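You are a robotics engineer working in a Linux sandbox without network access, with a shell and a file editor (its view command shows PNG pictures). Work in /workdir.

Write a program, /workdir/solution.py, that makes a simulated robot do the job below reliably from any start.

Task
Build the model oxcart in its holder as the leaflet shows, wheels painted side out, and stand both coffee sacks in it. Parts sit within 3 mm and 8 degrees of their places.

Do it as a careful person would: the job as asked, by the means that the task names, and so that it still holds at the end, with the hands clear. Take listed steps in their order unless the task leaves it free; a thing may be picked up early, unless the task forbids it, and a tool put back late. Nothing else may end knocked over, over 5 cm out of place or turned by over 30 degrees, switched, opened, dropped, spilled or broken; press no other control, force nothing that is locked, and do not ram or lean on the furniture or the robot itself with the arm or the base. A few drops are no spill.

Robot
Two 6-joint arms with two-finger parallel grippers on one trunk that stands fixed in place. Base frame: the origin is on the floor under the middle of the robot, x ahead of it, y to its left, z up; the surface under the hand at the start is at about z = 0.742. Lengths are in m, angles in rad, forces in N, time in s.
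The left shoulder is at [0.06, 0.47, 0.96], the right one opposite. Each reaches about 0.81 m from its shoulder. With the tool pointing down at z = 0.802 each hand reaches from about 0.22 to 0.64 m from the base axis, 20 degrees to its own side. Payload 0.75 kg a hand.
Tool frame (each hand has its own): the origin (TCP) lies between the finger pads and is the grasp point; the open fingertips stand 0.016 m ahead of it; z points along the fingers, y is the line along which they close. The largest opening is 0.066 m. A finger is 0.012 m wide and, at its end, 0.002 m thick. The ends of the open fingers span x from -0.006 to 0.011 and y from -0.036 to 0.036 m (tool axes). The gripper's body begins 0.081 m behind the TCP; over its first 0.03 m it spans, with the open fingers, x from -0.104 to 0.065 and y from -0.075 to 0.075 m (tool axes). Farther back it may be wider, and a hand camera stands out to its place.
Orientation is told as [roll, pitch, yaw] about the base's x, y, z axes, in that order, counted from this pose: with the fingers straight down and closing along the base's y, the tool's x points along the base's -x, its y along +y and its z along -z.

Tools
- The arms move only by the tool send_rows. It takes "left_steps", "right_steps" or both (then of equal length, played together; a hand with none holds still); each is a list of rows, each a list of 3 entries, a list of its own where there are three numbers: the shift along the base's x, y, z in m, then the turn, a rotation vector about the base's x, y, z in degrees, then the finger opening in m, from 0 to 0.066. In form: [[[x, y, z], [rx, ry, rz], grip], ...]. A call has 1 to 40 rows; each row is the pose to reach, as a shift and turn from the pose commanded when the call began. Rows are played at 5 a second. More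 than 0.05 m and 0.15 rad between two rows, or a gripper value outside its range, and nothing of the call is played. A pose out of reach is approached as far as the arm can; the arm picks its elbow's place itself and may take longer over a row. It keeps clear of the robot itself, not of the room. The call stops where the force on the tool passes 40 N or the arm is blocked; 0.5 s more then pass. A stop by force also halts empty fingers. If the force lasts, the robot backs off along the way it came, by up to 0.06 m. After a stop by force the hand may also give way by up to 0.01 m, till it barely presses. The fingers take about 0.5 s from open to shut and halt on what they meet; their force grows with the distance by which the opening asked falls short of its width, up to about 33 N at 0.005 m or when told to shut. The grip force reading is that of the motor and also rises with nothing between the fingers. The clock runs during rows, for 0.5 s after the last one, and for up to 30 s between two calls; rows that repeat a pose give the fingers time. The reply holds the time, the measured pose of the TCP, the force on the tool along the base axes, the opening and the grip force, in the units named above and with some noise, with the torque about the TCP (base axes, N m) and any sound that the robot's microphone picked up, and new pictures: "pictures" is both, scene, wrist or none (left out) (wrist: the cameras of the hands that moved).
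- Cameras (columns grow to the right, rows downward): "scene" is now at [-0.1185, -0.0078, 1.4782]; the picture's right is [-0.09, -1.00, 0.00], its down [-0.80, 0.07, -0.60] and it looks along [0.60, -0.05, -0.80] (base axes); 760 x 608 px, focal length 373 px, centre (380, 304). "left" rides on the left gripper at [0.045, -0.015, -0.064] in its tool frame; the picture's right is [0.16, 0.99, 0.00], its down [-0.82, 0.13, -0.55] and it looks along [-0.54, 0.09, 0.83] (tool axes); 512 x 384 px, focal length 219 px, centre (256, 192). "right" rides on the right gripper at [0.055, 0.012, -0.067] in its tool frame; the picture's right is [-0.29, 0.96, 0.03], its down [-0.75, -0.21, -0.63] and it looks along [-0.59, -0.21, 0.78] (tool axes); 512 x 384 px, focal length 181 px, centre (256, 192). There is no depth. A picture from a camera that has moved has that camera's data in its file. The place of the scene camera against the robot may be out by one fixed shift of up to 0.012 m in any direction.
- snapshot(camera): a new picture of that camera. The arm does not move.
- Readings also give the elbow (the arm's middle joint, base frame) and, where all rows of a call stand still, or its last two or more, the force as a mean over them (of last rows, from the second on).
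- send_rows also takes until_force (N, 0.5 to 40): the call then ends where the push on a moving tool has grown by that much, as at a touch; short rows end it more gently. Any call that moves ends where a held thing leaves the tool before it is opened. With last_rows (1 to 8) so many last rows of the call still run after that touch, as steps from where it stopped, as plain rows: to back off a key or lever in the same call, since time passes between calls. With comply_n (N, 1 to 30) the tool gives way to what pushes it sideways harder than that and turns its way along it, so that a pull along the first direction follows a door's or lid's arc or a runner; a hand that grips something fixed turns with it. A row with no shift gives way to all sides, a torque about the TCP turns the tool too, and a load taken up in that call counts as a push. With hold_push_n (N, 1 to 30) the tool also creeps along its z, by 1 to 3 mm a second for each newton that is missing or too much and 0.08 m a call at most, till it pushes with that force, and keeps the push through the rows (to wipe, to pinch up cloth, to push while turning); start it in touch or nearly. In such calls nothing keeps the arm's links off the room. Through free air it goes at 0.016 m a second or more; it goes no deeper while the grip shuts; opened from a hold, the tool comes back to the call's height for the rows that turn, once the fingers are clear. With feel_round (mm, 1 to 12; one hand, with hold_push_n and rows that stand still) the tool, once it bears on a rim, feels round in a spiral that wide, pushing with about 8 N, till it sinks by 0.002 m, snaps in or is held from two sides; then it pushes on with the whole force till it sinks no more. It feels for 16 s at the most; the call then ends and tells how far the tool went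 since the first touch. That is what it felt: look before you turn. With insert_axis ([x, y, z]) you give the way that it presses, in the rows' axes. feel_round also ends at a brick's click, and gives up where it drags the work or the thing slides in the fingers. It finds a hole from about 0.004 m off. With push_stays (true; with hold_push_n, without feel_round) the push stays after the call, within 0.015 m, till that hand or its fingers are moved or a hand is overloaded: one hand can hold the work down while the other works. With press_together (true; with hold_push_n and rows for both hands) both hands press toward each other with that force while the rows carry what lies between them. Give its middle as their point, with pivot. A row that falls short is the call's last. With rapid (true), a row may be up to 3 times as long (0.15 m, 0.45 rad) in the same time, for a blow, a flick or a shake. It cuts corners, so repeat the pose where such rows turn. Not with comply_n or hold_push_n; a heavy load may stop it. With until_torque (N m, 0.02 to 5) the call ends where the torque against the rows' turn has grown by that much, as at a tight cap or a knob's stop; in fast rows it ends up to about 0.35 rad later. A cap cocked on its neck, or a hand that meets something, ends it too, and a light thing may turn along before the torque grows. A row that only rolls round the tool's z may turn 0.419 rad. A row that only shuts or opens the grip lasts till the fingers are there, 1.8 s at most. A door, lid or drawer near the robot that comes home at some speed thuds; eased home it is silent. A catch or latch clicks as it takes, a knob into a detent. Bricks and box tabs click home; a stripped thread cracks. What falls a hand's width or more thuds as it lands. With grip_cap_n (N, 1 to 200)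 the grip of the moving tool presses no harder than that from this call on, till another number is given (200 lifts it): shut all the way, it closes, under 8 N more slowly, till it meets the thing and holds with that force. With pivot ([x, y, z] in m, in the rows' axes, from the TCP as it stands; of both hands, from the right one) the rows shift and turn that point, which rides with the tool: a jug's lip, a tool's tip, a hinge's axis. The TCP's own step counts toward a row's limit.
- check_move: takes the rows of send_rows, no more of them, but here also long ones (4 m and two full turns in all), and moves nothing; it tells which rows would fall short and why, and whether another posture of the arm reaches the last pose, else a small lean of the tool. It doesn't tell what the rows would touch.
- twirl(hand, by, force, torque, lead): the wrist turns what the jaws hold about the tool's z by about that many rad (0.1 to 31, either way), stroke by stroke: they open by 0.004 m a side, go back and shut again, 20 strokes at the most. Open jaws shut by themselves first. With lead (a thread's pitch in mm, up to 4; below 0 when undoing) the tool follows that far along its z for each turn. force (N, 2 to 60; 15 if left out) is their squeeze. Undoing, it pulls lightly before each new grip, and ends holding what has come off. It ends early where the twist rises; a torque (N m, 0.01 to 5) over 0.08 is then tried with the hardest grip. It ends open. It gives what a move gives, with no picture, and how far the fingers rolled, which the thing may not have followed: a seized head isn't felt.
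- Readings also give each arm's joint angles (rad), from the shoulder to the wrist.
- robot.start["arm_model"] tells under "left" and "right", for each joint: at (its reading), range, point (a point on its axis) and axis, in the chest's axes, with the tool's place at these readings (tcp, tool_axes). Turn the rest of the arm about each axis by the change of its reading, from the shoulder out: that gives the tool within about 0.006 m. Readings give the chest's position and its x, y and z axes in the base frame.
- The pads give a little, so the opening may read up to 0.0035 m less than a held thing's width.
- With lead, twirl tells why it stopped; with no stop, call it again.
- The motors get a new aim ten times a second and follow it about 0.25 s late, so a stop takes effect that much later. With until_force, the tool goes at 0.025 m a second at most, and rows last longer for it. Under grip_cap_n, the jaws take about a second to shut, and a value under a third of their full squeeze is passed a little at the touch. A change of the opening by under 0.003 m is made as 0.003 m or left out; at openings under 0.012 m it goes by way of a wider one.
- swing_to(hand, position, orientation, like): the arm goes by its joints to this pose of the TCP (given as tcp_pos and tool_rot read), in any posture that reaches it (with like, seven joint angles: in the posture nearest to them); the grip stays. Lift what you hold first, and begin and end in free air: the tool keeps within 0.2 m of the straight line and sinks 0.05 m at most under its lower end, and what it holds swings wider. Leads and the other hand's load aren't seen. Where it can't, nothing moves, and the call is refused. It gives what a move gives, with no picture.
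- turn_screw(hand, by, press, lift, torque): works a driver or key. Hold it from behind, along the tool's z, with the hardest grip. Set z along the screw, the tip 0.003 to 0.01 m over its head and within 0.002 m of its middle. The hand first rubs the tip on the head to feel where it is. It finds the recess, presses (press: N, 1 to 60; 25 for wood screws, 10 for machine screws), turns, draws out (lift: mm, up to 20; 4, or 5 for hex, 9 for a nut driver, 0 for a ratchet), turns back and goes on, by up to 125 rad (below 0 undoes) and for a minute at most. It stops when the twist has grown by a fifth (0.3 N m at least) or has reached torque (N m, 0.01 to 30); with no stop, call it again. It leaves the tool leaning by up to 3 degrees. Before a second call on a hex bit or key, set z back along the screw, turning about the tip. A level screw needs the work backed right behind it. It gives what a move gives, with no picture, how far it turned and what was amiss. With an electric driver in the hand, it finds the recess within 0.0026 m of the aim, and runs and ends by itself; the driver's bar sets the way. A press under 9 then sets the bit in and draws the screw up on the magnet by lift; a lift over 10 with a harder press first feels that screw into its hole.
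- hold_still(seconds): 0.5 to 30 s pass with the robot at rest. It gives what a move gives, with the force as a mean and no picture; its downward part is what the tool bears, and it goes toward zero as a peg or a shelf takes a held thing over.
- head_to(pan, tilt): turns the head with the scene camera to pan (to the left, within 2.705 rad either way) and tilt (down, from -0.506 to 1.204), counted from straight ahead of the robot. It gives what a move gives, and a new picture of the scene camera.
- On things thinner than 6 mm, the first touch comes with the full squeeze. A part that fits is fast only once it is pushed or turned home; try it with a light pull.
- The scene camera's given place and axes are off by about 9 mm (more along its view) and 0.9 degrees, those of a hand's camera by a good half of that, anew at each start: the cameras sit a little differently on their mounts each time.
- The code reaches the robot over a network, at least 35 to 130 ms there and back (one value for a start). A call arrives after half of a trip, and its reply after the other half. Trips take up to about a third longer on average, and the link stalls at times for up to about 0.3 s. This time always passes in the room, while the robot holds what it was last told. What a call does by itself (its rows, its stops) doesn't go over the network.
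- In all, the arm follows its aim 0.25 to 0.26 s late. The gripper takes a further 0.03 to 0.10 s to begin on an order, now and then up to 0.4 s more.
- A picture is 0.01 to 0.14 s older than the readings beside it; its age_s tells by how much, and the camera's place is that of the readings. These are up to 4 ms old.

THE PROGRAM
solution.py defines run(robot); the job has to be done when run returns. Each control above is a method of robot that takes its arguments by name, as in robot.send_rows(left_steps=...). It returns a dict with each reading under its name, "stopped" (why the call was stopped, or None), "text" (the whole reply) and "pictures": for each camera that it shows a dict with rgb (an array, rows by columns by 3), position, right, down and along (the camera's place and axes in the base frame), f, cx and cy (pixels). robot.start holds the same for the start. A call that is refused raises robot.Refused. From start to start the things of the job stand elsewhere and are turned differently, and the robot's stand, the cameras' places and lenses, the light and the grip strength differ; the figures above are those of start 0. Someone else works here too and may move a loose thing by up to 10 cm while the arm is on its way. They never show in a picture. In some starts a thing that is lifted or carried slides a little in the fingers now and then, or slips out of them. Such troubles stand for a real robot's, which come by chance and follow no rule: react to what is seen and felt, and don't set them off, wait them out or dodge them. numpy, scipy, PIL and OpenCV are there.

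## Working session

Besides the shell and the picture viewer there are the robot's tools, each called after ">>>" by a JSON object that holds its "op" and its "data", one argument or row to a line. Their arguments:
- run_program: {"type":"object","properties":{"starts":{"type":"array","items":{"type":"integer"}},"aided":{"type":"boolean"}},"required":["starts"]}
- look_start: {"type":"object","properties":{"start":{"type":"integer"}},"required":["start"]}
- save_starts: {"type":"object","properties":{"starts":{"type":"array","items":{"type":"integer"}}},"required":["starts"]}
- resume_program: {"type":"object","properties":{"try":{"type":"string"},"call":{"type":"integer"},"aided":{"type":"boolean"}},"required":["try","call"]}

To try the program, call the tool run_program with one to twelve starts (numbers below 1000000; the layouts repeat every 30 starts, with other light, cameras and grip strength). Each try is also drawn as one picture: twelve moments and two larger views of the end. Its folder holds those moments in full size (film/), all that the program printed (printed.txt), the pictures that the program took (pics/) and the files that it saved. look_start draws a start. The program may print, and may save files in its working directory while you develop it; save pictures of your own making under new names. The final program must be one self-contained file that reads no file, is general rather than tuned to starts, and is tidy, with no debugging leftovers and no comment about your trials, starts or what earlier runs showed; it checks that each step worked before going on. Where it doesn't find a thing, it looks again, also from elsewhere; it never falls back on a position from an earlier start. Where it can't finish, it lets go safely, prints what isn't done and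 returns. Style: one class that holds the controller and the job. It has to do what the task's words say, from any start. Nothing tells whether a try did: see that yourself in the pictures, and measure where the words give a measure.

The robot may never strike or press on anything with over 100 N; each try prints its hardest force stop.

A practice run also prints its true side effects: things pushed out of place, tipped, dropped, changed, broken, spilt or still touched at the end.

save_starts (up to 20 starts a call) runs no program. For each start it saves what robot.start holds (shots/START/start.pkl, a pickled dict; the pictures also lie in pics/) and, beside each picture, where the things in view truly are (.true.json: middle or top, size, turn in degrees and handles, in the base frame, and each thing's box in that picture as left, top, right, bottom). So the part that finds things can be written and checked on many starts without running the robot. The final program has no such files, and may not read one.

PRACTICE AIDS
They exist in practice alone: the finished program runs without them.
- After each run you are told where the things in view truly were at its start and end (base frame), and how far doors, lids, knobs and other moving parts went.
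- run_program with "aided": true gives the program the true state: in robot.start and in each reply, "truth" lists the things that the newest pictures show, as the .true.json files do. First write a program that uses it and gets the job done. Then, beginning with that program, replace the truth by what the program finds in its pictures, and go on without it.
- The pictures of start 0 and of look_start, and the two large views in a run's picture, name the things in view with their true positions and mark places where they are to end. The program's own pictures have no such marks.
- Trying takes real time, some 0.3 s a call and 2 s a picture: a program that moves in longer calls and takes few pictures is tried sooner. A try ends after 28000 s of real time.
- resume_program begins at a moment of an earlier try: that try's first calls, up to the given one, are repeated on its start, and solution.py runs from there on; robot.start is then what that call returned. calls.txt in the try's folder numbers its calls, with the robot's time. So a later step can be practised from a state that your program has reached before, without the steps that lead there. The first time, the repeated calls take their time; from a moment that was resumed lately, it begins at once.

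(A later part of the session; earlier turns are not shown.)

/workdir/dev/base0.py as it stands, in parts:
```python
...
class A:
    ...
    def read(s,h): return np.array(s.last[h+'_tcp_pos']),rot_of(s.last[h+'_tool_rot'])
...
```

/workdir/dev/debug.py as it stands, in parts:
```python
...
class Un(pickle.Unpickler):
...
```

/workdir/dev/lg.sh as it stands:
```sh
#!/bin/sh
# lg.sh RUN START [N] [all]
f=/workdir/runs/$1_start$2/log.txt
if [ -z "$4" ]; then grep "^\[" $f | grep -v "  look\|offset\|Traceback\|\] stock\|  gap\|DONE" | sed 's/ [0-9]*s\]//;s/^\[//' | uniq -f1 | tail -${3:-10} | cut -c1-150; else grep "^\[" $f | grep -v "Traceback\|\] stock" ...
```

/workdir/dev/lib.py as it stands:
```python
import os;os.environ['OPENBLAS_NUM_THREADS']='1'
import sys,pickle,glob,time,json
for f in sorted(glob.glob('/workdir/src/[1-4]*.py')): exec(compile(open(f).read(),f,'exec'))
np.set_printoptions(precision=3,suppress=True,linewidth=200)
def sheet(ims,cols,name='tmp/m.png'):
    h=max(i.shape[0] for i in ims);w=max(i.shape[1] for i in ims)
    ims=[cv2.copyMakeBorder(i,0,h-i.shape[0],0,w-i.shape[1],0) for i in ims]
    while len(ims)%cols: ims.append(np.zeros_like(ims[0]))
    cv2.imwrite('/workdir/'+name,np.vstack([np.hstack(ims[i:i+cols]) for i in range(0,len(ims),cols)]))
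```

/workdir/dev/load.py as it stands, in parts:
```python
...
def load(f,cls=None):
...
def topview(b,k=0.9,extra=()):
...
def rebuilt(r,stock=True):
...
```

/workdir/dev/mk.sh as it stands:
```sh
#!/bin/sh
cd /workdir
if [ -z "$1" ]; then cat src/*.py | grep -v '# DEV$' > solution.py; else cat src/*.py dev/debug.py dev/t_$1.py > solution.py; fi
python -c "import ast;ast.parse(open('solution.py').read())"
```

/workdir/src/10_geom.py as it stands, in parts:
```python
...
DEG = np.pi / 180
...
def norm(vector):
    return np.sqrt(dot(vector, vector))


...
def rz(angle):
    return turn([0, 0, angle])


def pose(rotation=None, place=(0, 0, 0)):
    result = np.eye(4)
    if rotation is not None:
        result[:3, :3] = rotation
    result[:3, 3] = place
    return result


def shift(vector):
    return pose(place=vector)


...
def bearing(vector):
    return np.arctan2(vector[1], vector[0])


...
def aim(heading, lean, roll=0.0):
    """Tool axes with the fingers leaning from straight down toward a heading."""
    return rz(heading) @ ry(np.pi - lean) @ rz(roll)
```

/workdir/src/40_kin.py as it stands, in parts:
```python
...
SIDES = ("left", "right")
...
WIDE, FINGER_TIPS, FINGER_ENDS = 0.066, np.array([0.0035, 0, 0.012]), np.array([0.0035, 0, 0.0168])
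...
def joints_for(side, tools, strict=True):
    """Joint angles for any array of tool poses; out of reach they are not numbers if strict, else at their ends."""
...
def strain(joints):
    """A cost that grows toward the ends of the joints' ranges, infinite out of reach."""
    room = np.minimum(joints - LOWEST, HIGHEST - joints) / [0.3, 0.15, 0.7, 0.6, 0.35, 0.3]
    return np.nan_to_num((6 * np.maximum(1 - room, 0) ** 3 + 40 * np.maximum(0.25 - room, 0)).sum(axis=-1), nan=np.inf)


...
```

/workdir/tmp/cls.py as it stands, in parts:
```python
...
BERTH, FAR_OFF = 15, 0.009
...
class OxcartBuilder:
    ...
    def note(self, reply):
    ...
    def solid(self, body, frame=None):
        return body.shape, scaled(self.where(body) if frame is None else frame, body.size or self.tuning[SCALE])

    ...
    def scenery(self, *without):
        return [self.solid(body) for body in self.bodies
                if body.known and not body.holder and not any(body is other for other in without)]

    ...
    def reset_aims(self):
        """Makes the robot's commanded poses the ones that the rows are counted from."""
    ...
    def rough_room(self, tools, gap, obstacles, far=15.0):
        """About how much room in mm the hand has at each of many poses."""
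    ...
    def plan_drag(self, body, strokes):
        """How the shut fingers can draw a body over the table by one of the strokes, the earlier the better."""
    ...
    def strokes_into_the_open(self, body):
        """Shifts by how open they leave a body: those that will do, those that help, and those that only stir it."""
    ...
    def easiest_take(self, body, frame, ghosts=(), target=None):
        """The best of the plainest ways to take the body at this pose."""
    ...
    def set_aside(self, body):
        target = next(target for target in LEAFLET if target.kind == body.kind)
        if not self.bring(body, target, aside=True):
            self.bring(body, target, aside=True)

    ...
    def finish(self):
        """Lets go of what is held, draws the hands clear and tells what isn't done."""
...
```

```bash
cd /workdir && cat > dev/t_res.py <<'E'
def test(b):
    global LIMIT,UNTIL
    LIMIT,UNTIL=2,7000
    with open('/workdir/tmp/rebuilt_041_295.pkl','rb') as f: st=Un(f).load()
    vars(b).update(st);b.troubles=0;ROBOT.n=67;b.note(ROBOT.start);b.berth=BERTH
    for a in b.arms.values(): a.grip=WIDE;a.held=None
    b.reset_aims()
    x=[x for x in b.bodies if x.kind=='collar'][0]
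    b.set_aside(x)
    b.finish()
E
dev/mk.sh res; sed -n 64,70p runs/041_start295/calls.txt; ls -d runs/*start25 runs/*start55 runs/*start85 runs/*start115 runs/*start145 runs/*start175 runs/*start205 runs/*start235 runs/*start265 2>/dev/null; grep -l "DRAG" runs/*/log.txt | while read f; do echo $f; grep -A3 "DRAG" $f | grep "DRAG\|SEEK" | cut -c1-130; done | tail -90
```

```text
64 129.6 s snapshot
65 133.5 s send_rows
66 133.6 s snapshot
67 140.0 s send_rows
68 171.4 s send_rows
69 175.2 s send_rows
70 175.2 s snapshot
runs/013_start25
runs/028_start115
[535 1726s] DRAG wheel dL24 [328.6, -121.6, 742.2] [-23.5, -8.6, 0.0]
runs/019_start16/log.txt
[118 288s] DRAG collar dL-18 [345.4, -70.4, 722.5] [-12.2, 68.9, 0.0]
runs/019_start7/log.txt
[147 382s] DRAG wheel dL16!5 [350.9, -75.7, 734.6] [-23.5, 8.6, 0.0]
runs/019_start9/log.txt
[67 138s] DRAG collar dR32 [657.7, -141.1, 732.1] [-12.2, -68.9, 0.0]
runs/024_start31/log.txt
[137 326s] DRAG collar dR31 [571.2, -8.7, 732.5] [23.5, -8.6, 0.0]
[165 416s] DRAG collar dR-36!4 [586.6, -11.6, 733.3] [12.5, -21.7, 0.0]
[192 500s] DRAG collar dR-33 [596.6, -31.5, 733.0] [-23.5, 8.6, 0.0]
[219 580s] DRAG collar dR25!5 [572.2, -24.5, 732.9] [12.5, -21.7, 0.0]
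[245 658s] DRAG collar dR25 [581.5, -40.6, 733.2] [7.8, -44.3, 0.0]
[329 844s] DRAG rack dR23 [492.2, -144.0, 733.7] [14.0, -24.2, 0.0]
runs/024_start32/log.txt
[85 200s] DRAG pin dL-34 [613.4, 129.5, 743.7] [-19.2, -16.1, 0.0]
[111 282s] DRAG pin dL-41 [607.0, 125.5, 743.4] [-12.5, -21.7, 0.0]
    c=super().plan_drag(body,strokes);LOG('DRAG',body.kind,show([c]),r1(body.pose[:3,3]*1e3),r1(c.stroke*1e3));print('(drag)',end=
runs/024_start34/log.txt
[142 326s] DRAG rack dR15 [532.5, -250.8, 735.5] [19.8, -19.8, 0.0]
runs/024_start69/log.txt
    c=super().plan_drag(body,strokes);LOG('DRAG',body.kind,show([c]),r1(body.pose[:3,3]*1e3),r1(c.stroke*1e3));print('(drag)',end=
runs/025_start45/log.txt
[184 392s] DRAG rack dR21 [520.0, -168.6, 741.2] [14.0, -24.2, 0.0]
runs/025_start46/log.txt
[147 310s] DRAG rack dR40 [466.7, -318.4, 735.7] [-0.0, -28.0, 0.0]
runs/025_start53/log.txt
[67 135s] DRAG sweep collar [622.0, 34.5, 741.7] [-89.9, -65.1, -0.0]
[177 437s] DRAG sweep pin [608.2, -5.8, 747.9] [-89.9, -65.1, -0.0]
[177 437s] DRAG yoke dL42 [402.8, 349.9, 740.9] [65.8, 23.9, 0.0]
[198 524s] DRAG sweep pin [608.2, -5.8, 747.9] [-89.9, -65.1, -0.0]
[198 524s] DRAG yoke dL34 [449.9, 366.0, 740.8] [19.2, 16.1, 0.0]
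[217 600s] DRAG sweep pin [608.2, -5.8, 747.9] [-89.9, -65.1, -0.0]
[217 600s] DRAG sweep pin [608.2, -5.8, 747.9] [-89.9, -65.1, -0.0]
runs/025_start58/log.txt
[114 256s] DRAG collar dR12 [548.4, -399.1, 748.9] [-110.0, 0.0, 0.0]
[468 1194s] DRAG rack dR19 [494.8, -254.1, 748.9] [7.2, -27.0, 0.0]
runs/025_start61/log.txt
[122 290s] DRAG sweep collar [571.8, -6.6, 732.3] [-8.9, 117.0, -0.0]
[223 512s] DRAG rack dR-48 [492.5, -142.8, 732.7] [7.2, -27.0, 0.0]
runs/025_start62/log.txt
[121 291s] DRAG sweep pin [613.4, 128.9, 742.9] [-16.3, 65.7, -0.0]
runs/026_start38/log.txt
[67 144s] DRAG yoke dR-47 [540.6, -25.4, 742.5] [-7.8, 44.3, 0.0]
runs/026_start50/log.txt
[89 199s] DRAG collar dR-39 [478.0, -39.7, 733.3] [-7.8, -44.3, 0.0]
runs/026_start52/log.txt
[67 142s] DRAG collar dL38 [623.1, 36.9, 740.3] [35.0, 60.6, 0.0]
[84 225s] DRAG sweep collar [640.7, 65.1, 751.1] [-98.3, 43.0, -0.0]
[145 373s] DRAG sweep pin [539.9, 75.1, 745.9] [-19.3, 38.8, -0.0]
runs/026_start83/log.txt
[67 135s] DRAG sweep collar [622.8, 34.7, 741.4] [-90.0, -65.1, -0.0]
runs/026_start88/log.txt
[153 321s] DRAG rack dR34 [495.0, -255.1, 748.6] [-0.0, -28.0, 0.0]
runs/027_start118/log.txt
[164 347s] DRAG rack dR20 [476.9, -217.8, 749.5] [-24.2, -14.0, 0.0]
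[192 431s] DRAG rack dR11 [486.6, -260.6, 749.7] [-16.0, 0.0, 0.0]
[211 502s] DRAG rack dR5 [484.2, -259.8, 749.8] [-16.0, 0.0, 0.0]
[229 565s] DRAG rack dR7 [482.6, -258.3, 749.9] [-16.0, 0.0, 0.0]
[247 628s] DRAG rack dR4 [481.1, -257.3, 749.7] [-16.0, 0.0, 0.0]
[265 687s] DRAG rack dR45 [482.0, -257.5, 750.1] [-16.0, 0.0, 0.0]
    c=super().plan_drag(body,strokes);LOG('DRAG',body.kind,show([c]),r1(body.pose[:3,3]*1e3),r1(c.stroke*1e3));print('(drag)',end=
runs/028_start115/log.txt
[67 137s] DRAG collar dR-33 [487.2, 36.9, 733.3] [12.2, -68.9, 0.0]
runs/028_start119/log.txt
[67 142s] DRAG collar dR-55 [433.4, 17.2, 755.5] [-19.1, -108.3, 0.0]
[180 456s] DRAG block dL30 [625.3, 252.9, 747.6] [-2.6, 36.9, 0.0]
runs/028_start121/log.txt
[145 344s] DRAG sweep collar [572.0, -7.3, 732.3] [-9.0, 117.1, -0.0]
[170 403s] DRAG collar dR-34 [572.0, -7.3, 732.3] [19.2, -16.1, 0.0]
[308 743s] DRAG rack dR27!8 [492.8, -143.2, 732.8] [-7.8, -36.2, 0.0]
runs/028_start148/log.txt
[145 304s] DRAG rack dR19 [495.2, -254.5, 749.3] [3.4, -36.8, 0.0]
runs/029_start102/log.txt
[84 210s] DRAG pin dL-42!11 [685.5, 141.2, 754.7] [-19.1, 108.3, 0.0]
runs/029_start105/log.txt
[189 385s] DRAG rack dR30!5 [519.4, -168.7, 742.4] [-3.0, -36.9, 0.0]
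runs/029_start122/log.txt
[67 142s] DRAG sweep pin [613.3, 129.1, 743.2] [-37.8, 56.2, -0.0]
runs/029_start124/log.txt
[142 313s] DRAG rack dR18 [532.2, -251.3, 735.6] [27.4, -24.8, 0.0]
runs/029_start129/log.txt
[67 143s] DRAG collar dR-36!3 [659.6, -139.6, 730.5] [-12.2, -68.9, 0.0]
[241 517s] DRAG collar dL31 [402.8, 47.9, 731.6] [-55.0, 95.3, 0.0]
runs/029_start178/log.txt
[163 360s] DRAG rack dR16 [494.6, -254.1, 749.4] [3.5, -36.8, 0.0]
runs/031_start230/log.txt
[90 212s] DRAG collar dR-40 [476.5, -39.1, 734.8] [-7.8, -44.3, 0.0]
runs/035_start244/log.txt
[144 317s] DRAG rack dR36 [533.6, -252.2, 735.4] [17.2, -32.8, 0.0]
```

>>> {"op": "resume_program", "data": {
  "try": "041_start295",
  "call": 67,
  "aided": true
}}

```text
start 295: the program ran to its end; ended at 259 s after 40 calls; force stops 0; side effects: none; picture: runs/046_start295/film.png
truly, at the start (base frame, m): painted wheel middle [0.29, 0.301, 0.746], turned -96.0 degrees; axle collar middle [0.491, 0.039, 0.738], turned 69.0 degrees; painted wheel middle [0.271, -0.069, 0.746], turned -99.0 degrees; axle collar middle [0.218, -0.176, 0.738], turned 117.0 degrees; grooved post middle [0.461, 0.485, 0.784], turned 115.0 degrees; grooved post middle [0.482, 0.441, 0.784], turned 115.0 degrees; grooved post middle [0.502, 0.398, 0.784], turned 115.0 degrees; grooved post middle [0.522, 0.354, 0.784], turned 115.0 degrees; linchpin middle [0.238, 0.147, 0.74], turned 132.0 degrees; linchpin middle [0.253, 0.093, 0.74], turned -179.0 degrees; side board middle [0.417, -0.111, 0.769], turned 1.0 degrees; side board middle [0.419, -0.188, 0.769], turned 1.0 degrees; end board middle [0.418, -0.15, 0.769], turned -179.0 degrees; end board middle [0.42, -0.226, 0.769], turned -179.0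 degrees; ox yoke middle [0.308, 0.54, 0.745], turned 37.0 degrees; little coffee sack middle [0.305, -0.181, 0.768], turned 128.0 degrees
truly, at the end (base frame, m): painted wheel middle [0.29, 0.301, 0.746], turned -96.0 degrees; axle collar middle [0.467, 0.039, 0.738], turned 61.0 degrees; painted wheel middle [0.271, -0.069, 0.746], turned -99.0 degrees; grooved post middle [0.461, 0.485, 0.784], turned 115.0 degrees; grooved post middle [0.482, 0.441, 0.784], turned 115.0 degrees; grooved post middle [0.502, 0.398, 0.784], turned 115.0 degrees; grooved post middle [0.522, 0.354, 0.784], turned 115.0 degrees; linchpin middle [0.238, 0.147, 0.74], turned 132.0 degrees; linchpin middle [0.253, 0.093, 0.74], turned -179.0 degrees; side board middle [0.417, -0.111, 0.769], turned 1.0 degrees; side board middle [0.419, -0.188, 0.769], turned 1.0 degrees; end board middle [0.418, -0.15, 0.769], turned -179.0 degrees; end board middle [0.42, -0.226, 0.769], turned -179.0 degrees; ox yoke middle [0.327, 0.424, 0.745], turned -60.0 degrees; little coffee sack middle [0.305, -0.181, 0.768], turned 128.0 degrees; little coffee sack middle [0.342, -0.305, 0.768], turned -163.0 degrees
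(sweep)yo yo~ Setback: no way to reach the collar.
Setback: no way to reach the collar.
Setback: no way to reach the collar.
too many troubles
calls 107 clock 259 real 393 wait 85 cpu 276
```

```bash
cd /workdir && dev/lg.sh 046 295 0 720; cat runs/046_start295/moves.txt | cut -c1-150 | head -20; dev/lg.sh 028 115 60 130 | grep -v look; python - <<'E'
exec(open('/workdir/dev/load.py').read())
b=rebuilt('041_295');cv2.imwrite('tmp/m.png',topview(b,1.2))
E
```

```text
69 DRAG sweep collar [487.3 36.9 734.0] [-24.9 -2.1 -0.0]
69 PLAN -1 yoke  pL44>sL-46 [307.6 540.1 733.4]
72 look yoke 0.92/0.53 lY247:0.9 lC0:0.0 d [0.9 -0.9 -0.1 -0.1 0.3 -0.0] w [0.9 -0.9 -0.1]
74 look yoke 0.93/0.52 lY247:0.9 lC0:0.0 lY281:0.9 lC0:0.0 d [-0.2 0.4 -0.1 -0.1 -0.1 -0.1] w [-0.2 0.4 -0.1]
77 look yoke 0.91/0.50 lY249:0.9 lC0:0.0 lY281:0.9 lC0:0.0 lY316:0.9 lC0:0.0 d [-1.0 0.7 0.2 -0.2 0.2 -0.2] w [-1.0 0.7 0.2]
78 gap 14.4 of 14.77
80 look yoke 0.92/0.52 lY246:0.9 lC0:0.0 d [0.0 -0.0 -0.0 0.0 -0.0 0.0] w [0.0 -0.0 0.0]
80 PLAN -1 yoke  sL-46 [307.3 539.4 767.6]
82 look yoke 0.91/0.60 lY143:0.9 lC219:0.9 d [-0.3 0.4 0.2 -0.9 0.4 -0.9] w [1.2 -1.1 0.9]
86 DONE yoke
86 PLAN 14 yoke aside lL43>pL11>fL11 [491.0 27.6 825.2]
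88 look yoke 0.94/0.59 lY246:0.9 lC0:0.0 d [0.1 -0.3 -0.2 0.6 -0.3 0.6] w [-0.3 -0.2 0.2]
93 DONE yoke
107 look coll 0.97/0.75 rC69:1.0 rC241:0.9 rC66:0.9 rC318:1.0 rC68:1.0 rC334:1.0 d [-0.7 -0.9 1.4 0.1 0.3 -0.8] w [-0.7 -0.9 1.4]
107 SEEK collar True ([463.9 37.6 733.9] [-0.0 -0.1 1.0]) [(0.92 245)]
107 TROUBLE no way to reach the collar
107 TROUBLE no way to reach the collar
107 TROUBLE no way to reach the collar
71 l - go [24.0, 68.0, -321.2] err [2.9, 2.1, 0.7] q [-0.1, -2.0, -7.5, 3.4, -3.4, -0.3] lag [2.6, -5.8, -7.0, -4.9, 2.9, -1.2] 110010
73 l - 0.008 True go [-14.2, -12.0, -16.8] err [2.2, 1.0, 0.4] q [-0.1, -1.5, -4.8, 0.0, -2.2, 0.5] lag [-2.4, -5.3, 3.4, -2.7, -0.8, 1.0] 011001
75 l - 0.008 True go [-12.3, -8.2, -13.4] err [1.2, 1.2, -0.2] q [1.4, -0.1, -2.9, 1.0, -2.7, -1.9] lag [-3.9, -5.9, 3.2, -3.7, 0.5, 3.3] 011001
76 l - 0.008 True go [-1.2, -1.2, 0.2] err [0.2, 0.1, -0.6] q [1.4, 1.0, 0.2, -2.1, -2.9, 1.1] lag [-4.3, -6.9, 1.2, -1.0, 4.3, 0.9] 011011
79 l yok 0.008 False go [0.0, 0.0, 35.0] err [0.1, -0.2, -0.9] q [0.1, -1.2, 3.5, -1.4, -7.5, 2.0] lag [-2.8, -27.6, -2.2, 2.6, 9.9, -3.3] 001110
81 l yok go [181.8, -515.1, 74.5] err [0.1, 1.3, -2.5] q [0.1, 3.7, -3.6, 13.8, 3.0, -7.3] lag [2.4, -38.5, 1.6, -15.4, -6.3, 8.8] 101001
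83 l yok 0.008 True go [-0.6, 0.0, -11.4] err [0.4, -0.4, 1.6] q [-1.4, -2.9, -1.0, 4.9, -2.5, -7.1] lag [3.8, -7.5, -12.5, -11.3, 1.9, 11.1] 110011
84 l yok 0.008 True go [-0.4, 0.4, -1.6] err [-0.8, 0.0, -0.6] q [-0.7, -1.3, 4.9, -2.5, -2.3, 7.0] lag [3.6, -8.1, -5.6, -5.7, 2.5, -0.5] 111011
85 l yok 0.003 False go [-39.2, -0.0, -11.4] err [1.7, 0.9, -1.4] q [2.8, 4.0, -2.3, -2.0, -1.4, 6.4] lag [-5.1, -37.9, -0.1, -5.3, -2.2, -2.3] 001001
86 l yok 0.008 False go [8.0, 0.0, 30.0] err [0.8, 0.3, -2.2] q [0.5, 4.2, -1.1, 0.6, -3.6, 3.2] lag [2.7, -38.4, -12.8, -1.6, 4.6, -3.6] 100110
87 l yok go [-146.7, 345.0, -72.8] err [1.5, -0.6, 0.5] q [1.9, -2.6, -2.4, -1.3, -3.0, -0.8] lag [0.7, -3.8, -0.1, 2.5, -0.5, -0.5] 111100
89 l yok 0.012 True go [-1.5, 0.5, -28.9] err [1.4, -1.2, 0.0] q [1.1, -0.9, -4.1, -3.8, -2.1, 6.8] lag [-3.9, -4.6, -10.0, 5.4, -0.3, -7.8] 010100
90 l yok 0.003 False go [-1.4, 1.2, -10.0] err [1.8, -1.0, 2.2] q [0.0, -5.3, -4.1, -0.7, 4.0, 3.8] lag [-3.2, 0.1, -8.6, 3.6, -5.8, -7.2] 010100
93 l - 0.008 False go [14.0, -23.7, 29.0] err [1.8, -1.2, -1.1] q [0.6, 4.8, -7.9, -1.3, -0.9, 2.4] lag [-3.7, -33.8, -4.8, -0.2, 1.4, -1.5] 000011
94 l - go [128.5, -269.2, 110.0] err [1.4, 0.8, 1.8] q [-0.3, 0.2, -7.7, 9.6, 5.7, -2.5] lag [-2.4, -9.8, -6.3, -11.1, -8.7, 3.8] 010001
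97 l - go [-55.9, -79.4, 7.9] err [-0.4, -0.7, 1.7] q [-1.2, -1.8, -2.2, -0.3, 1.4, -0.1] lag [-1.3, -8.6, -11.3, 1.5, -2.1, 1.8] 010111
99 l - go [-42.6, -17.5, -78.6] err [-0.2, -0.7, 2.1] q [1.3, -4.5, -3.3, -9.0, 0.7, 5.7] lag [-3.7, -6.3, 0.9, 10.5, -4.2, -7.3] 011100
101 l - go [-56.4, 512.9, 275.2] err [-0.7, 1.1, 1.9] q [7.0, -5.0, -1.6, -3.6, 0.5, 5.2] lag [-4.5, -13.8, -0.8, 2.2, -4.0, -3.8] 101001
102 r - go [136.5, 505.6, -242.5] err [0.9, 0.5, 1.8] q [-0.8, -1.5, -2.0, 1.8, -1.2, -3.9] lag [3.3, -8.8, -12.5, -0.3, -2.3, 2.4] 110100
104 r - go [-40.1, 19.4, -0.4] err [-0.2, 0.1, -2.1] q [1.2, 4.1, -0.8, -3.5, -1.0, 5.9] lag [1.4, -38.6, -1.6, 1.9, -2.4, -6.8] 101000
67 DRAG collar dR-33 [487.2 36.9 733.3] [12.2 -68.9 0.0]
72 gap 0.0 of 0.0
93 SEEK collar True ([496.4 -28.9 732.9] [-0.0 -0.0 1.0]) []
93 PLAN 2 collar aside pR23>lR22>pL33>fL-67 [496.4 -28.9 732.9]
110 gap 19.3 of 20.86
112 PLAN 2 collar aside lR28>pL33>fL-67 [498.9 -29.8 764.7]
120 DONE collar
120 PLAN 4 pin aside pL33>lL33>pL33>fL-57d4 [250.2 96.0 739.1]
130 gap 10.1 of 13.4
```

View /workdir/tmp/m.png

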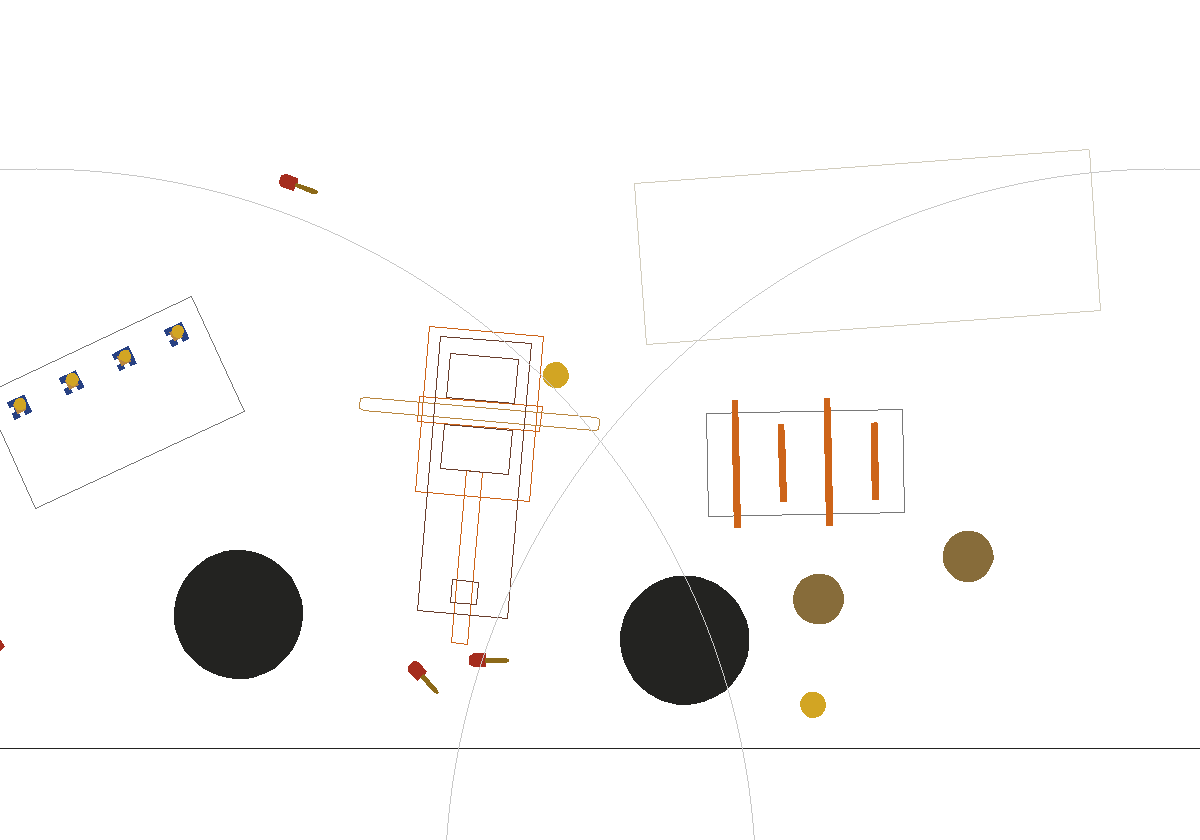

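```bash
cd /workdir && nproc && free -g | head -2 && cat src/25_models.py src/40_kin.py && cat dev/fake.py
```

```text
2
               total        used        free      shared  buff/cache   available
Mem:               3           0           3           0           0           3

def hole(outline, normal=UP):
    return outline, normal, "hole", "plain"


def cart_shape():
    axle = lathe([(4.3, -AXLE_TIP), (5.6, 3 - AXLE_TIP), (5.6, AXLE_TIP - 3), (4.3, AXLE_TIP)])
    solids = [(box(72, 50, (-13.7, 0)), "orange"), (box((-200.2, -50), 7, (-25.7, POLE_TOP)), "orange"),
              (box(10.9, SHOULDER_Y, (-34.5, -13.7)), "orange"), (axle @ rx(QUARTER) + [0, 0, AXLE_Z], "pale"),
              (box((-174.6, 64.4), 39.4, (-BED_HEIGHT, -77.8)), "brown"),
              (box((11.6, 49.8), 29.7, (-77.8, -13.7)), "brown"), (box((-49.8, -11.6), 29.7, (-77.8, -13.7)), "brown"),
              (box((-165, -145.6), 11.6, (-77.8, -25.7)), "brown")]
    marks = [hole(ring(6.36, 0, 4, x, y)) for x, y in SOCKETS] + [hole(ring(2.4, POLE_TOP, 12, POLE_HOLE))]
    for y in (-AXLE_HOLE, AXLE_HOLE):
        rim = ring(2.1, AXLE_Z, 12, 0, y)
        marks.append(hole(rim + np.outer(np.sqrt(5.6 ** 2 - rim[:, 0] ** 2), UP)))
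    marks += [(ring(3.8, -77.5, 12, x, y), UP, "white", "brown") for x in (-69.9, -160.4) for y in (-27.9, 27.9)]
    return make_shape(solids, marks)


def wheel_shape():
    star = np.array([rz(k * np.pi / 16) @ [20 if k % 2 else 28, 0, 7.7] for k in range(32)])
    kite = np.array([(52, 0, 7.7), (37.5, 5.9, 7.7), (28, 0, 7.7), (37.5, -5.9, 7.7)])
    return make_shape([(lathe([(12.9, 7.7), (12.9, 23.1)]), "blue"), (lathe([(55.7, 0), (55.7, 7.7)], 48), "black")],
                      [hole(ring(6.5, 23.1)), hole(ring(6.5)[::-1], -UP), (star, UP, "white", "blue")]
                      + [(kite @ rz(k * np.pi / 8), UP, "yellow", "brown") for k in range(16)])


def post_shape():
    rails = [np.vstack([box((a, 7.9), (b, c), (0, 50)), box((a + 1.1, 6.8), (b + 1.1, c - 1.1), (0, 51.2))])
             for a, b, c in ((3, -7.9, -2.85), (2.85, 2.85, 7.9))]
    shaft = box((-7.9, 4.1), (-7.9, 4.1), (0, 55.2))
    return make_shape([(points, "blue") for points in (shaft, rails[0][:, [1, 0, 2]], *rails)]
                      + [(np.vstack([box(4.2, 4.2, (-10.3, 0)), box(3.3, 3.3, (-11.8, 0))]), "pale"),
                         (lathe([(2.6, 55.2), (4.3, 57.7), (5.05, 61.1), (1.9, 64.7)], 16) - [1.9, 1.9, 0], "yellow")])


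def board_shape(half, rosettes):
    arch = [(half * u, 56.3 - 11.3 * u * u) for u in np.linspace(-1, 1, 9)]
    return make_shape([(slab([(-half, 0), (half, 0)] + arch, 2.4), "orange")],
                      [(ring(8.2, 2.4, 16, x, 22.8) @ face.T, face[:, 2], "blue", "orange")
                       for x in rosettes for face in (rx(QUARTER), rz(np.pi) @ rx(QUARTER))])


def yoke_shape():
    wing = ([(9.4, 0), (17.7, 0), (22.9, 7), (22.9, 19.6), (13.2, 15.6), (8.3, 6.9), (8.3, 3)],
            [(22.9, 7), (35.2, 10), (35.2, 21.6), (22.9, 19.6)], [(35.2, 10), (47.1, 7), (50.4, 17.9), (35.2, 21.6)],
            [(47.1, 7), (52.4, 0), (61.8, 0), (66.2, 12), (62, 21.6), (50.4, 17.9)])
    return make_shape([(box(13.2, 7.9, (6.9, 15.6)), "red")]
                      + [(slab(outline, 7.7) * [k, 1, 1], "red") for outline in wing for k in (-1, 1)],
                      [hole(ring(2.4, 15.6, 12))])


QUARTER = np.pi / 2
BED_HEIGHT, AXLE_Z, AXLE_TIP, AXLE_HOLE, SHOULDER_Y, POLE_TOP, POLE_HOLE = 84.1, -25.5, 104.1, 94.6, 53.6, -14.0, -182.3
YOKE_END = np.array([66.2, 0, 11])
SOCKETS = [(-60.1, -38.05), (60.1, -38.05), (60.1, 38.05), (-60.1, 38.05)]
SEATS = {"block": [("post", (x, 0, 25.6)) for x in (-75, -25, 25, 75)],
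         "rack": [(kind, (0, y, 8.3)) for kind, y in zip(("side board", "end board") * 2, (-60, -20, 20, 60))]}
WEDGE = np.array([(8.4, 0, 17), (-1.3, 0, 16.6), (8.4, 1.7, 17), (-1.3, 1.7, 16.6),
                  (19, 4.7, -35.6), (19, 24.6, -35.6), (-24.5, 6.2, -47.8), (-24.5, 26, -47.8)])
KNUCKLE = slab([(18, -34), (27, -42), (27, -52), (20, -75), (-18, -75), (-26, -48)], 12) + [0, 17, 0]
SHAPES = {
    "cart": cart_shape(), "wheel": wheel_shape(), "post": post_shape(), "yoke": yoke_shape(),
    "side board": board_shape(55.2, (-25.2, 25.2)), "end board": board_shape(33.2, (0,)),
    "collar": make_shape([(lathe([(10.9, 0), (10.9, 8.2)]), "yellow")],
                         [hole(ring(6.5, 8.2)), hole(ring(6.5)[::-1], -UP)]),
    "pin": make_shape([(lathe([(5.7, 0), (5.7, 10.9), (3.4, 14)]), "red"),
                       (lathe([(0.9, -19.8), (1.65, -16.5), (1.65, 0)], 16), "brass")]),
    "sack": make_shape([(lathe([(17, 0), (21.7, 7.5), (21.6, 41), (15.6, 51.3), (7.3, 61)]), "burlap"),
                        (lathe([(7.3, 61), (10.8, 68.3)]), "burlap")]),
    "block": make_shape([(box(100, (-85, 25), (0, 25.6)), "plain")],
                        [hole(ring(2.5, 25.6, 12, x, -60)) for x in (-50, 0, 50)]),
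    "rack": make_shape([(box(45, 85, (0, 18.9)), "plain")]),
    "leaflet": make_shape([(slab([(0, 3), (0, 0), (150, 260), (149, 261)], 210), "white")], spacing=3),
    "base plate": make_shape([(box((-100, 176), 620, (790, 838)), "black")], spacing=15),
    "finger tip": make_shape([(WEDGE, "black")]),
    "finger": make_shape([(WEDGE, "black"), (KNUCKLE, "black")], spacing=2),
    "palm": make_shape([(box(18, 76, (-99, -76)), "black"), (box((0, 66), 20, (-86, -81)), "black"),
                        (box(30, 30, (-225, -97)), "black"),
                        (slab([(-105, -95), (-116, -128), (-70, -150), (0, -150), (0, -128)], 21), "black")],
                       spacing=5),
    "forearm": make_shape([(lathe([(42, -35), (36, 320)], 8), "black")], spacing=10),
    "upper arm": make_shape([(slab([(-50, -220), (50, -220), (95, 335), (-30, 335)], 60), "black")], spacing=20),
}
ROUGH = {"wheel": make_shape(SHAPES["wheel"].solids),
         "post": make_shape([(box(7.9, 7.9, (0, 55)), "blue"),
                             (lathe([(3, 55), (5, 61.4), (1.9, 64.7)], 16), "yellow")])}

# ---------------------------------------------------------------- the arms

SIDES = ("left", "right")
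OTHER = {"left": "right", "right": "left"}
SHOULDERS = {"left": np.array([0.06, 0.47, 0.96]), "right": np.array([0.06, -0.47, 0.96])}
READING_SIGNS = {"left": np.array([-1, 1, 1, -1, 1, -1]), "right": np.ones(6)}
UPPER_ARM, FOREARM, HAND = np.array([0.05955, 0, 0.3]), 0.3, 0.19974
LOWEST, HIGHEST = np.array([-2.0, -1.3, 0.3, -2.7, 0.2, -3.0]), np.array([2.0, 1.2, 2.9, 2.7, 2.15, 3.0])
WIDE, FINGER_TIPS, FINGER_ENDS = 0.066, np.array([0.0035, 0, 0.012]), np.array([0.0035, 0, 0.0168])


def links(side, joints):
    """The frames of the upper arm, the forearm and the tool."""
    upper = pose(rz(joints[0]) @ ry(joints[1]), SHOULDERS[side])
    fore = upper @ pose(ry(joints[2]), UPPER_ARM)
    wrist = rz(joints[3]) @ ry(joints[4]) @ rz(joints[5])
    return upper, fore, fore @ pose(wrist, FOREARM * UP + HAND * wrist[:, 2])


def joints_for(side, tools, strict=True):
    """Joint angles for any array of tool poses; out of reach they are not numbers if strict, else at their ends."""
    wrist = tools[..., :3, 3] - HAND * tools[..., :3, 2] - SHOULDERS[side]
    upper, crook = norm(UPPER_ARM), np.arctan2(UPPER_ARM[0], UPPER_ARM[2])
    bend = np.arccos(np.clip(((wrist * wrist).sum(axis=-1) - upper ** 2 - FOREARM ** 2) / (2 * upper * FOREARM), -1, 1))
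    waist = np.arctan2(wrist[..., 1], wrist[..., 0])
    lift = (np.arctan2(norm(wrist[..., :2]), wrist[..., 2])
            - np.arctan2(FOREARM * np.sin(bend), upper + FOREARM * np.cos(bend)))
    cw, sw, cp, sp = (f(a)[..., None] for a in (waist, lift + bend) for f in (np.cos, np.sin))
    outward, y = cw * tools[..., 0, :3] + sw * tools[..., 1, :3], cw * tools[..., 1, :3] - sw * tools[..., 0, :3]
    x, z = cp * outward - sp * tools[..., 2, :3], sp * outward + cp * tools[..., 2, :3]
    joints = np.stack([waist, lift - crook, bend + crook, np.arctan2(y[..., 2], x[..., 2]),
                       np.arccos(np.clip(z[..., 2], -1, 1)), np.arctan2(z[..., 1], -z[..., 0])], axis=-1)
    if not strict:
        joints[..., 1] -= np.maximum(LOWEST[2] - joints[..., 2], 0) / 2
        return np.clip(joints, LOWEST - [0, 0, 0, 0, 0.1, 0], HIGHEST)
    return np.where(((joints > LOWEST) & (joints < HIGHEST)).all(axis=-1, keepdims=True), joints, np.nan)


def strain(joints):
    """A cost that grows toward the ends of the joints' ranges, infinite out of reach."""
    room = np.minimum(joints - LOWEST, HIGHEST - joints) / [0.3, 0.15, 0.7, 0.6, 0.35, 0.3]
    return np.nan_to_num((6 * np.maximum(1 - room, 0) ** 3 + 40 * np.maximum(0.25 - room, 0)).sum(axis=-1), nan=np.inf)


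def lead(joints):
    """By how much the aims must lead the joints against weight and friction: turning back, turning on."""
    reach = UPPER_ARM @ [np.cos(joints[1]), 0, np.sin(joints[1])] + FOREARM * np.sin(joints[1] + joints[2])
    sag = np.array([0, 2 + 38 * reach, 8.5, 0, 2, 0])
    friction = np.array([2.5, 5 + sag[1] / 3, 6, 1.5, 1.5, 1.5])
    return np.array([-sag - friction, -sag + friction]) * 1e-3


def scaled(frame, scale=1.0):
    return frame * [scale * MM, scale * MM, scale * MM, 1]


def fingers_at(tool, gap):
    return [(SHAPES["finger"], scaled(tool @ shift([0, k * gap / 2, 0])) * [1, k, 1, 1]) for k in (1, -1)]


def arm_solids(side, joints, gap):
    upper, fore, tool = links(side, joints)
    return fingers_at(tool, gap) + [(SHAPES["palm"], scaled(tool)), (SHAPES["forearm"], scaled(fore)),
                                    (SHAPES["upper arm"], scaled(upper))]

# offline dry run of the job with a kinematic robot and blind looks
exec(open('/workdir/dev/load.py').read())
exec(compile(open('/workdir/dev/debug.py').read(),'/workdir/dev/debug.py','exec'))
class R:
    class Refused(Exception): pass
    def __init__(s,start): s.start=start;s.r=dict(start)
    def send_rows(s,**k):
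        for h in SIDES:
            if h+'_steps' in k:
                a,b_,g=k[h+'_steps'][-1];arm=B.arms[h];q=joints_for(h,nudged(links(h,arm.aim)[2],np.r_[a,np.radians(b_)]),False)
                assert np.isfinite(q).all(),'aim out of range'
                q=q-np.choose(arm.way,lead(q))
                s.r[h+'_joint angles']=np.insert(q*READING_SIGNS[h],2,0);s.r[h+'_finger_gap']=g or max(arm.width-.001,0);s.r[h+'_tcp_pos']=links(h,q)[2][:3,3];s.r['clock']+=.5+.2*len(k[h+'_steps'])
        return dict(s.r,stopped=None)
    snapshot=swing_to=hold_still=send_rows
class F(Dev):
    def look(s,*a,**k): return True
    def find_in_hand(s,*a): return True
    def has_risen(s,*a): return False
    def examine(s,b,*a): return Record(frame=b.pose)
    def fit(s,v,d,*a): return [Record(frame=d[0][0].pose,backing=1)]
    def seek(s,x):
        x.known=x.pose is not None
        if not x.known: raise Trouble('lost')
    def snap(s,c): return s.latest.get(c)
    def best_views(s,v,b): return v
    def showing(s,v,b): return 1
    def play(s,arm,aims):
        if arm.held: CARRY.extend(apply(links(arm.side,q+s.tuning[OFFSETS[arm.side]])[2]@arm.held.pose,arm.held.shape.middle*s.mm) for q in aims)
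        super().play(arm,aims)
    def hand_over(s,*a): print('h',end='');super().hand_over(*a)
os.makedirs('/workdir/tmp/fake',exist_ok=True);os.chdir('/workdir/tmp/fake')
for n in map(int,sys.argv[1:]):
    CARRY=[];B=layout(n,F);st={'clock':0}
    for h,a in B.arms.items(): st.update({h+'_joint angles':np.insert(a.read*READING_SIGNS[h],2,0),h+'_finger_gap':WIDE,h+'_tcp_pos':links(h,a.read)[2][:3,3]})
    ROBOT=B.robot=Counted(R(st));t=time.time();print(n,[x.kind for x in B.bodies if not x.known],end=': ');LIMIT=6
    os.system(f'rm -rf /workdir/tmp/fake/{n}');os.makedirs(f'/workdir/tmp/fake/{n}');os.chdir(f'/workdir/tmp/fake/{n}')
    for a in B.arms.values(): B.park(a)
    try: B.clear_the_site();B.build()
    except SystemError as e: print(e,end='')
    C=np.array(CARRY);o=(C[:,:2]@B.tabletop[:,:2].T+B.tabletop[:,2])[:,B.tabletop[:,0]<-.6].max(1);print('| rows',len(C),'out',[int((o>k).sum()) for k in (-.04,0,.03)],'high',int((C[:,2]>B.table+.22).sum()),end=' ')
    print(ROBOT.n,round(ROBOT.clock),round(time.time()-t),flush=True)
```

```bash
cd /workdir && cat > tmp/a1.py <<'E'
exec(open('/workdir/dev/load.py').read())
b=rebuilt('041_295');x=[x for x in b.bodies if x.kind=='collar'][0]
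for P in ((.487,.037),(.464,.038)):
    p=np.r_[P,b.table+.005];print(P,'heading rows, lean cols: best room over rolls (all / cart only)')
    leans=range(10,81,10)
    for side in SIDES:
      for h in range(-180,180,15):
        row=[]
        for l in leans:
            T=np.array([pose(aim(h*DEG,l*DEG,r*DEG),p)@shift(-FINGER_ENDS) for r in range(0,360,10)])
            ok=np.isfinite(strain(joints_for(side,T)))
            row.append('   .   ' if not ok.any() else '%3.0f/%3.0f'%(b.rough_room(T[ok],0,b.scenery(x)).max(),b.rough_room(T[ok],0,[b.solid(b.cart)]).max()))
        if any('/' in r for r in row): print(side[0],'%4d'%h,' '.join(row))
E
OPENBLAS_NUM_THREADS=1 python tmp/a1.py
```

```text
(0.487, 0.037) heading rows, lean cols: best room over rolls (all / cart only)
l -120    .     -5/ -5  -6/ -6    .       .       .       .       .   
l -105  -3/ -3  -5/ -5  -7/ -7  -6/ -6  -7/ -7  -9/ -9    .       .   
l  -90  -4/ -4  -6/ -6  -5/ -5  -8/ -8  -6/ -6 -10/-10 -20/-20 -38/-38
l  -75  -4/ -4  -7/ -7  -7/ -7  -6/ -6  -7/ -7 -10/-10 -20/-20 -38/-38
l  -60  -5/ -5  -6/ -6  -7/ -7  -7/ -7  -8/ -8 -13/-13 -20/-20 -38/-38
l  -45  -4/ -4  -6/ -6  -6/ -6    .       .       .       .       .   
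l  -30  -5/ -5  -6/ -6  -4/ -4  -6/ -6 -10/-10 -13/-13 -20/-20 -38/-38
l  -15  -4/ -4  -5/ -5  -5/ -5  -4/ -4  -3/ -3  -8/ -8 -20/-20 -38/-38
l    0  -3/ -3  -3/ -3  -3/ -3  -4/ -4  -3/ -3  -3/ -3 -20/-20 -38/-38
l   15  -2/ -2  -2/ -2  -2/ -2  -0/ -0   2/  2  -1/ -1    .       .   
l   30    .     -3/ -3  -1/ -1    .       .       .       .       .   
r    0    .       .       .     -4/ -4  -3/ -3    .       .       .   
r   15    .       .     -2/ -2  -0/ -0   2/  2  -1/ -1 -20/-20    .   
r   30    .     -3/ -3   1/  1   5/  5   6/  6  -1/ -1 -20/-20 -38/-38
r   45    .     -1/ -1   4/  4  10/ 10    .       .       .       .   
r   60    .      2/  2   6/  6  11/ 11    .     -1/ -1    .       .   
r   75    .       .      5/  9   4/ 13   3/ 14  -1/ -1 -20/-20 -38/-38
r   90    .       .     12/ 12  11/ 15   9/ 14  -0/ -0 -20/-20    .   
(0.464, 0.038) heading rows, lean cols: best room over rolls (all / cart only)
l -135  -4/ -4  -7/ -7    .       .       .       .       .       .   
l -120  -4/ -4  -8/ -8  -7/ -7  -8/ -8  -6/ -6    .       .       .   
l -105  -4/ -4  -7/ -7  -6/ -6  -9/ -9  -6/ -6  -8/ -8 -20/-20    .   
l  -90  -4/ -4  -6/ -6  -5/ -5  -7/ -7 -10/-10 -12/-12 -20/-20 -38/-38
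l  -75  -4/ -4  -6/ -6  -7/ -7  -7/ -7 -13/-13 -12/-12 -20/-20 -38/-38
l  -60  -3/ -3  -5/ -5  -6/ -6 -11/-11 -10/-10 -12/-12 -20/-20    .   
l  -45  -3/ -3  -4/ -4  -4/ -4    .       .       .       .       .   
l  -30  -3/ -3  -4/ -4  -5/ -5  -7/ -7  -6/ -6  -7/ -7 -20/-20 -38/-38
l  -15  -3/ -3  -5/ -5  -4/ -4  -4/ -4  -5/ -5  -6/ -6 -20/-20 -38/-38
l    0  -2/ -2  -2/ -2  -1/ -1  -0/ -0   1/  1  -2/ -2 -20/-20 -38/-38
l   15  -2/ -2  -0/ -0   2/  2   4/  4   2/  2  -0/ -0 -20/-20    .   
l   30  -2/ -2   1/  1   3/  3   4/  4    .       .       .       .   
l   45  -2/ -2    .       .       .       .       .       .       .   
r    0    .       .     -1/ -1  -0/ -0   1/  1  -3/ -3    .       .   
r   15    .     -0/ -0   2/  2   4/  4   2/  2  -0/ -0 -20/-20    .   
r   30    .      1/  1   3/  3   4/  4   4/  4  -0/ -0 -20/-20 -38/-38
r   45    .      1/  1   8/  8   9/  9    .       .       .       .   
r   60    .      3/  3  10/ 10  14/ 14    .     -0/ -0    .       .   
r   75    .      4/  4   9/  9  12/ 12  11/ 11  -0/ -0 -20/-20 -38/-38
r   90    .      5/  5   5/  6  10/ 11   5/ 10  -1/ -0 -20/-20    .   
r  105    .       .      3/  5   7/  7  10/ 11    .       .       .   
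```

```bash
cd /workdir && cat > tmp/a2.py <<'E'
exec(open('/workdir/dev/load.py').read())
import time
b=rebuilt('041_295');x=[x for x in b.bodies if x.kind=='collar'][0]
for P in ((.487,.037),(.464,.038)):
    x.pose[:2,3]=P;t=time.time()
    S=b.strokes_into_the_open(x);print(P,'here',b.tried[1],time.time()-t)
    for s in S[:2]: print([(int(norm(k)*1e3),int(round(bearing(k)/DEG))) for k in s])
    print(np.round(b.tried[0]).reshape(4,18).astype(int))
    row=[]
    for L in (.11,.07,.045,.025):
        print(L,[ '%.1f'%b.easiest_take(x,shift(rz(a*DEG)@[L,0,0])@x.pose).cost for a in range(160,400,20)])
    print(time.time()-t)
    for k in S[0][:10].tolist()+S[1][:6].tolist():
        k=np.array(k)
        try: c=b.plan_drag(x,[k]);r='ok'
        except Trouble: r='-'
        print((int(norm(k)*1e3),int(round(bearing(k)/DEG))),r,end='; ')
    print(time.time()-t)
E
OPENBLAS_NUM_THREADS=1 python tmp/a2.py
```

```text
(0.487, 0.037) here 12.036682018922109 1.2597317695617676
[(110, -160), (110, -140), (110, 180), (110, -120), (69, -140), (69, -120), (44, -160), (109, -100), (44, -140), (70, -160), (69, -100), (45, 180)]
[(70, 180), (110, 60), (69, -80), (110, -80), (110, 160), (44, -80), (45, 160), (44, -100), (110, 80), (110, 100), (110, -60), (44, -60), (24, -100), (25, 180), (25, -80), (25, -160), (70, -60), (25, -60), (25, -120), (45, -120), (25, -20), (45, -40), (70, 160), (70, -40), (25, 160), (25, 0), (25, -140), (25, -40), (110, -40), (70, -20), (44, -20), (25, 20), (45, 140), (109, 120)]
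[[  2   3  15  74  45  43  16  10  65 350 732 680 335 141  66  43  20  14]
 [  6   5   4   2   4   6   2   7  25  77 133 259 212 127  70  35  25  20]
 [ 12   9   3   2   3   6   5  18  61  93 157 134  33  60  64  41  26  18]
 [ 24  18   8   5   4   9   8   9  24  39  37  22  34  40  38  34  21  27]]
0.11 ['inf', '0.0', '0.0', '0.0', '0.0', '0.0', '1.3', 'inf', 'inf', 'inf', 'inf', 'inf']
0.07 ['inf', 'inf', '2.0', '0.0', '0.0', '1.3', '2.1', 'inf', 'inf', 'inf', 'inf', 'inf']
0.045 ['inf', 'inf', 'inf', '0.9', 'inf', 'inf', 'inf', 'inf', 'inf', 'inf', 'inf', 'inf']
0.025 ['inf', 'inf', 'inf', 'inf', 'inf', 'inf', 'inf', 'inf', 'inf', 'inf', 'inf', 'inf']
11.421741485595703
(110, -160) -; (110, -140) -; (110, 180) -; (110, -120) -; (69, -140) -; (69, -120) -; (44, -160) -; (109, -100) -; (44, -140) -; (70, -160) -; (70, 180) -; (110, 60) -; (69, -80) -; (110, -80) -; (110, 160) -; (44, -80) -; 52.85140371322632
(0.464, 0.038) here 23.69733830188644 1.2933762073516846
[(110, -140), (110, -160), (110, 180), (110, -120), (69, -140), (69, -120), (69, -100), (70, -160), (45, -120), (70, 180), (44, -140), (25, -120), (109, -100), (25, -140), (69, -80), (110, -80)]
[(44, -160), (110, 160), (70, 160), (44, -100), (25, -160), (45, 180), (25, 160), (25, 180), (110, 60), (44, -60), (70, -60), (24, -100), (44, -80), (110, -60), (25, 140), (45, -40), (45, 160), (110, 140), (110, -40), (25, 120), (25, -60), (70, -40)]
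[[  3   8  12  65  21  26  31  37  83 516 867 910 432 146 116  51  35  14]
 [ 14   4   2   3   5   2  15  17  83 241 272 398 326 273 136  60  32  19]
 [ 20   7   2   6   4   3   4  12  37  70  95 171 266  78  51  64  43  23]
 [ 13  10  10  10   8  19  34  48  65  65  76 141 162  56  30  33  28  18]]
0.11 ['inf', '0.0', '0.0', '0.0', '0.0', '0.0', '0.0', 'inf', 'inf', 'inf', 'inf', 'inf']
0.07 ['inf', 'inf', '1.7', '0.0', '0.0', '0.0', '1.6', 'inf', 'inf', 'inf', 'inf', 'inf']
0.045 ['inf', 'inf', 'inf', '0.0', '0.0', '1.5', '1.3', 'inf', 'inf', 'inf', 'inf', 'inf']
0.025 ['inf', 'inf', 'inf', 'inf', '0.7', 'inf', 'inf', 'inf', 'inf', 'inf', 'inf', 'inf']
10.649191617965698
(110, -140) -; (110, -160) -; (110, 180) -; (110, -120) -; (69, -140) -; (69, -120) -; (69, -100) -; (70, -160) -; (45, -120) -; (70, 180) -; (44, -160) -; (110, 160) -; (70, 160) -; (44, -100) -; (25, -160) -; (45, 180) -; 51.39661264419556
```

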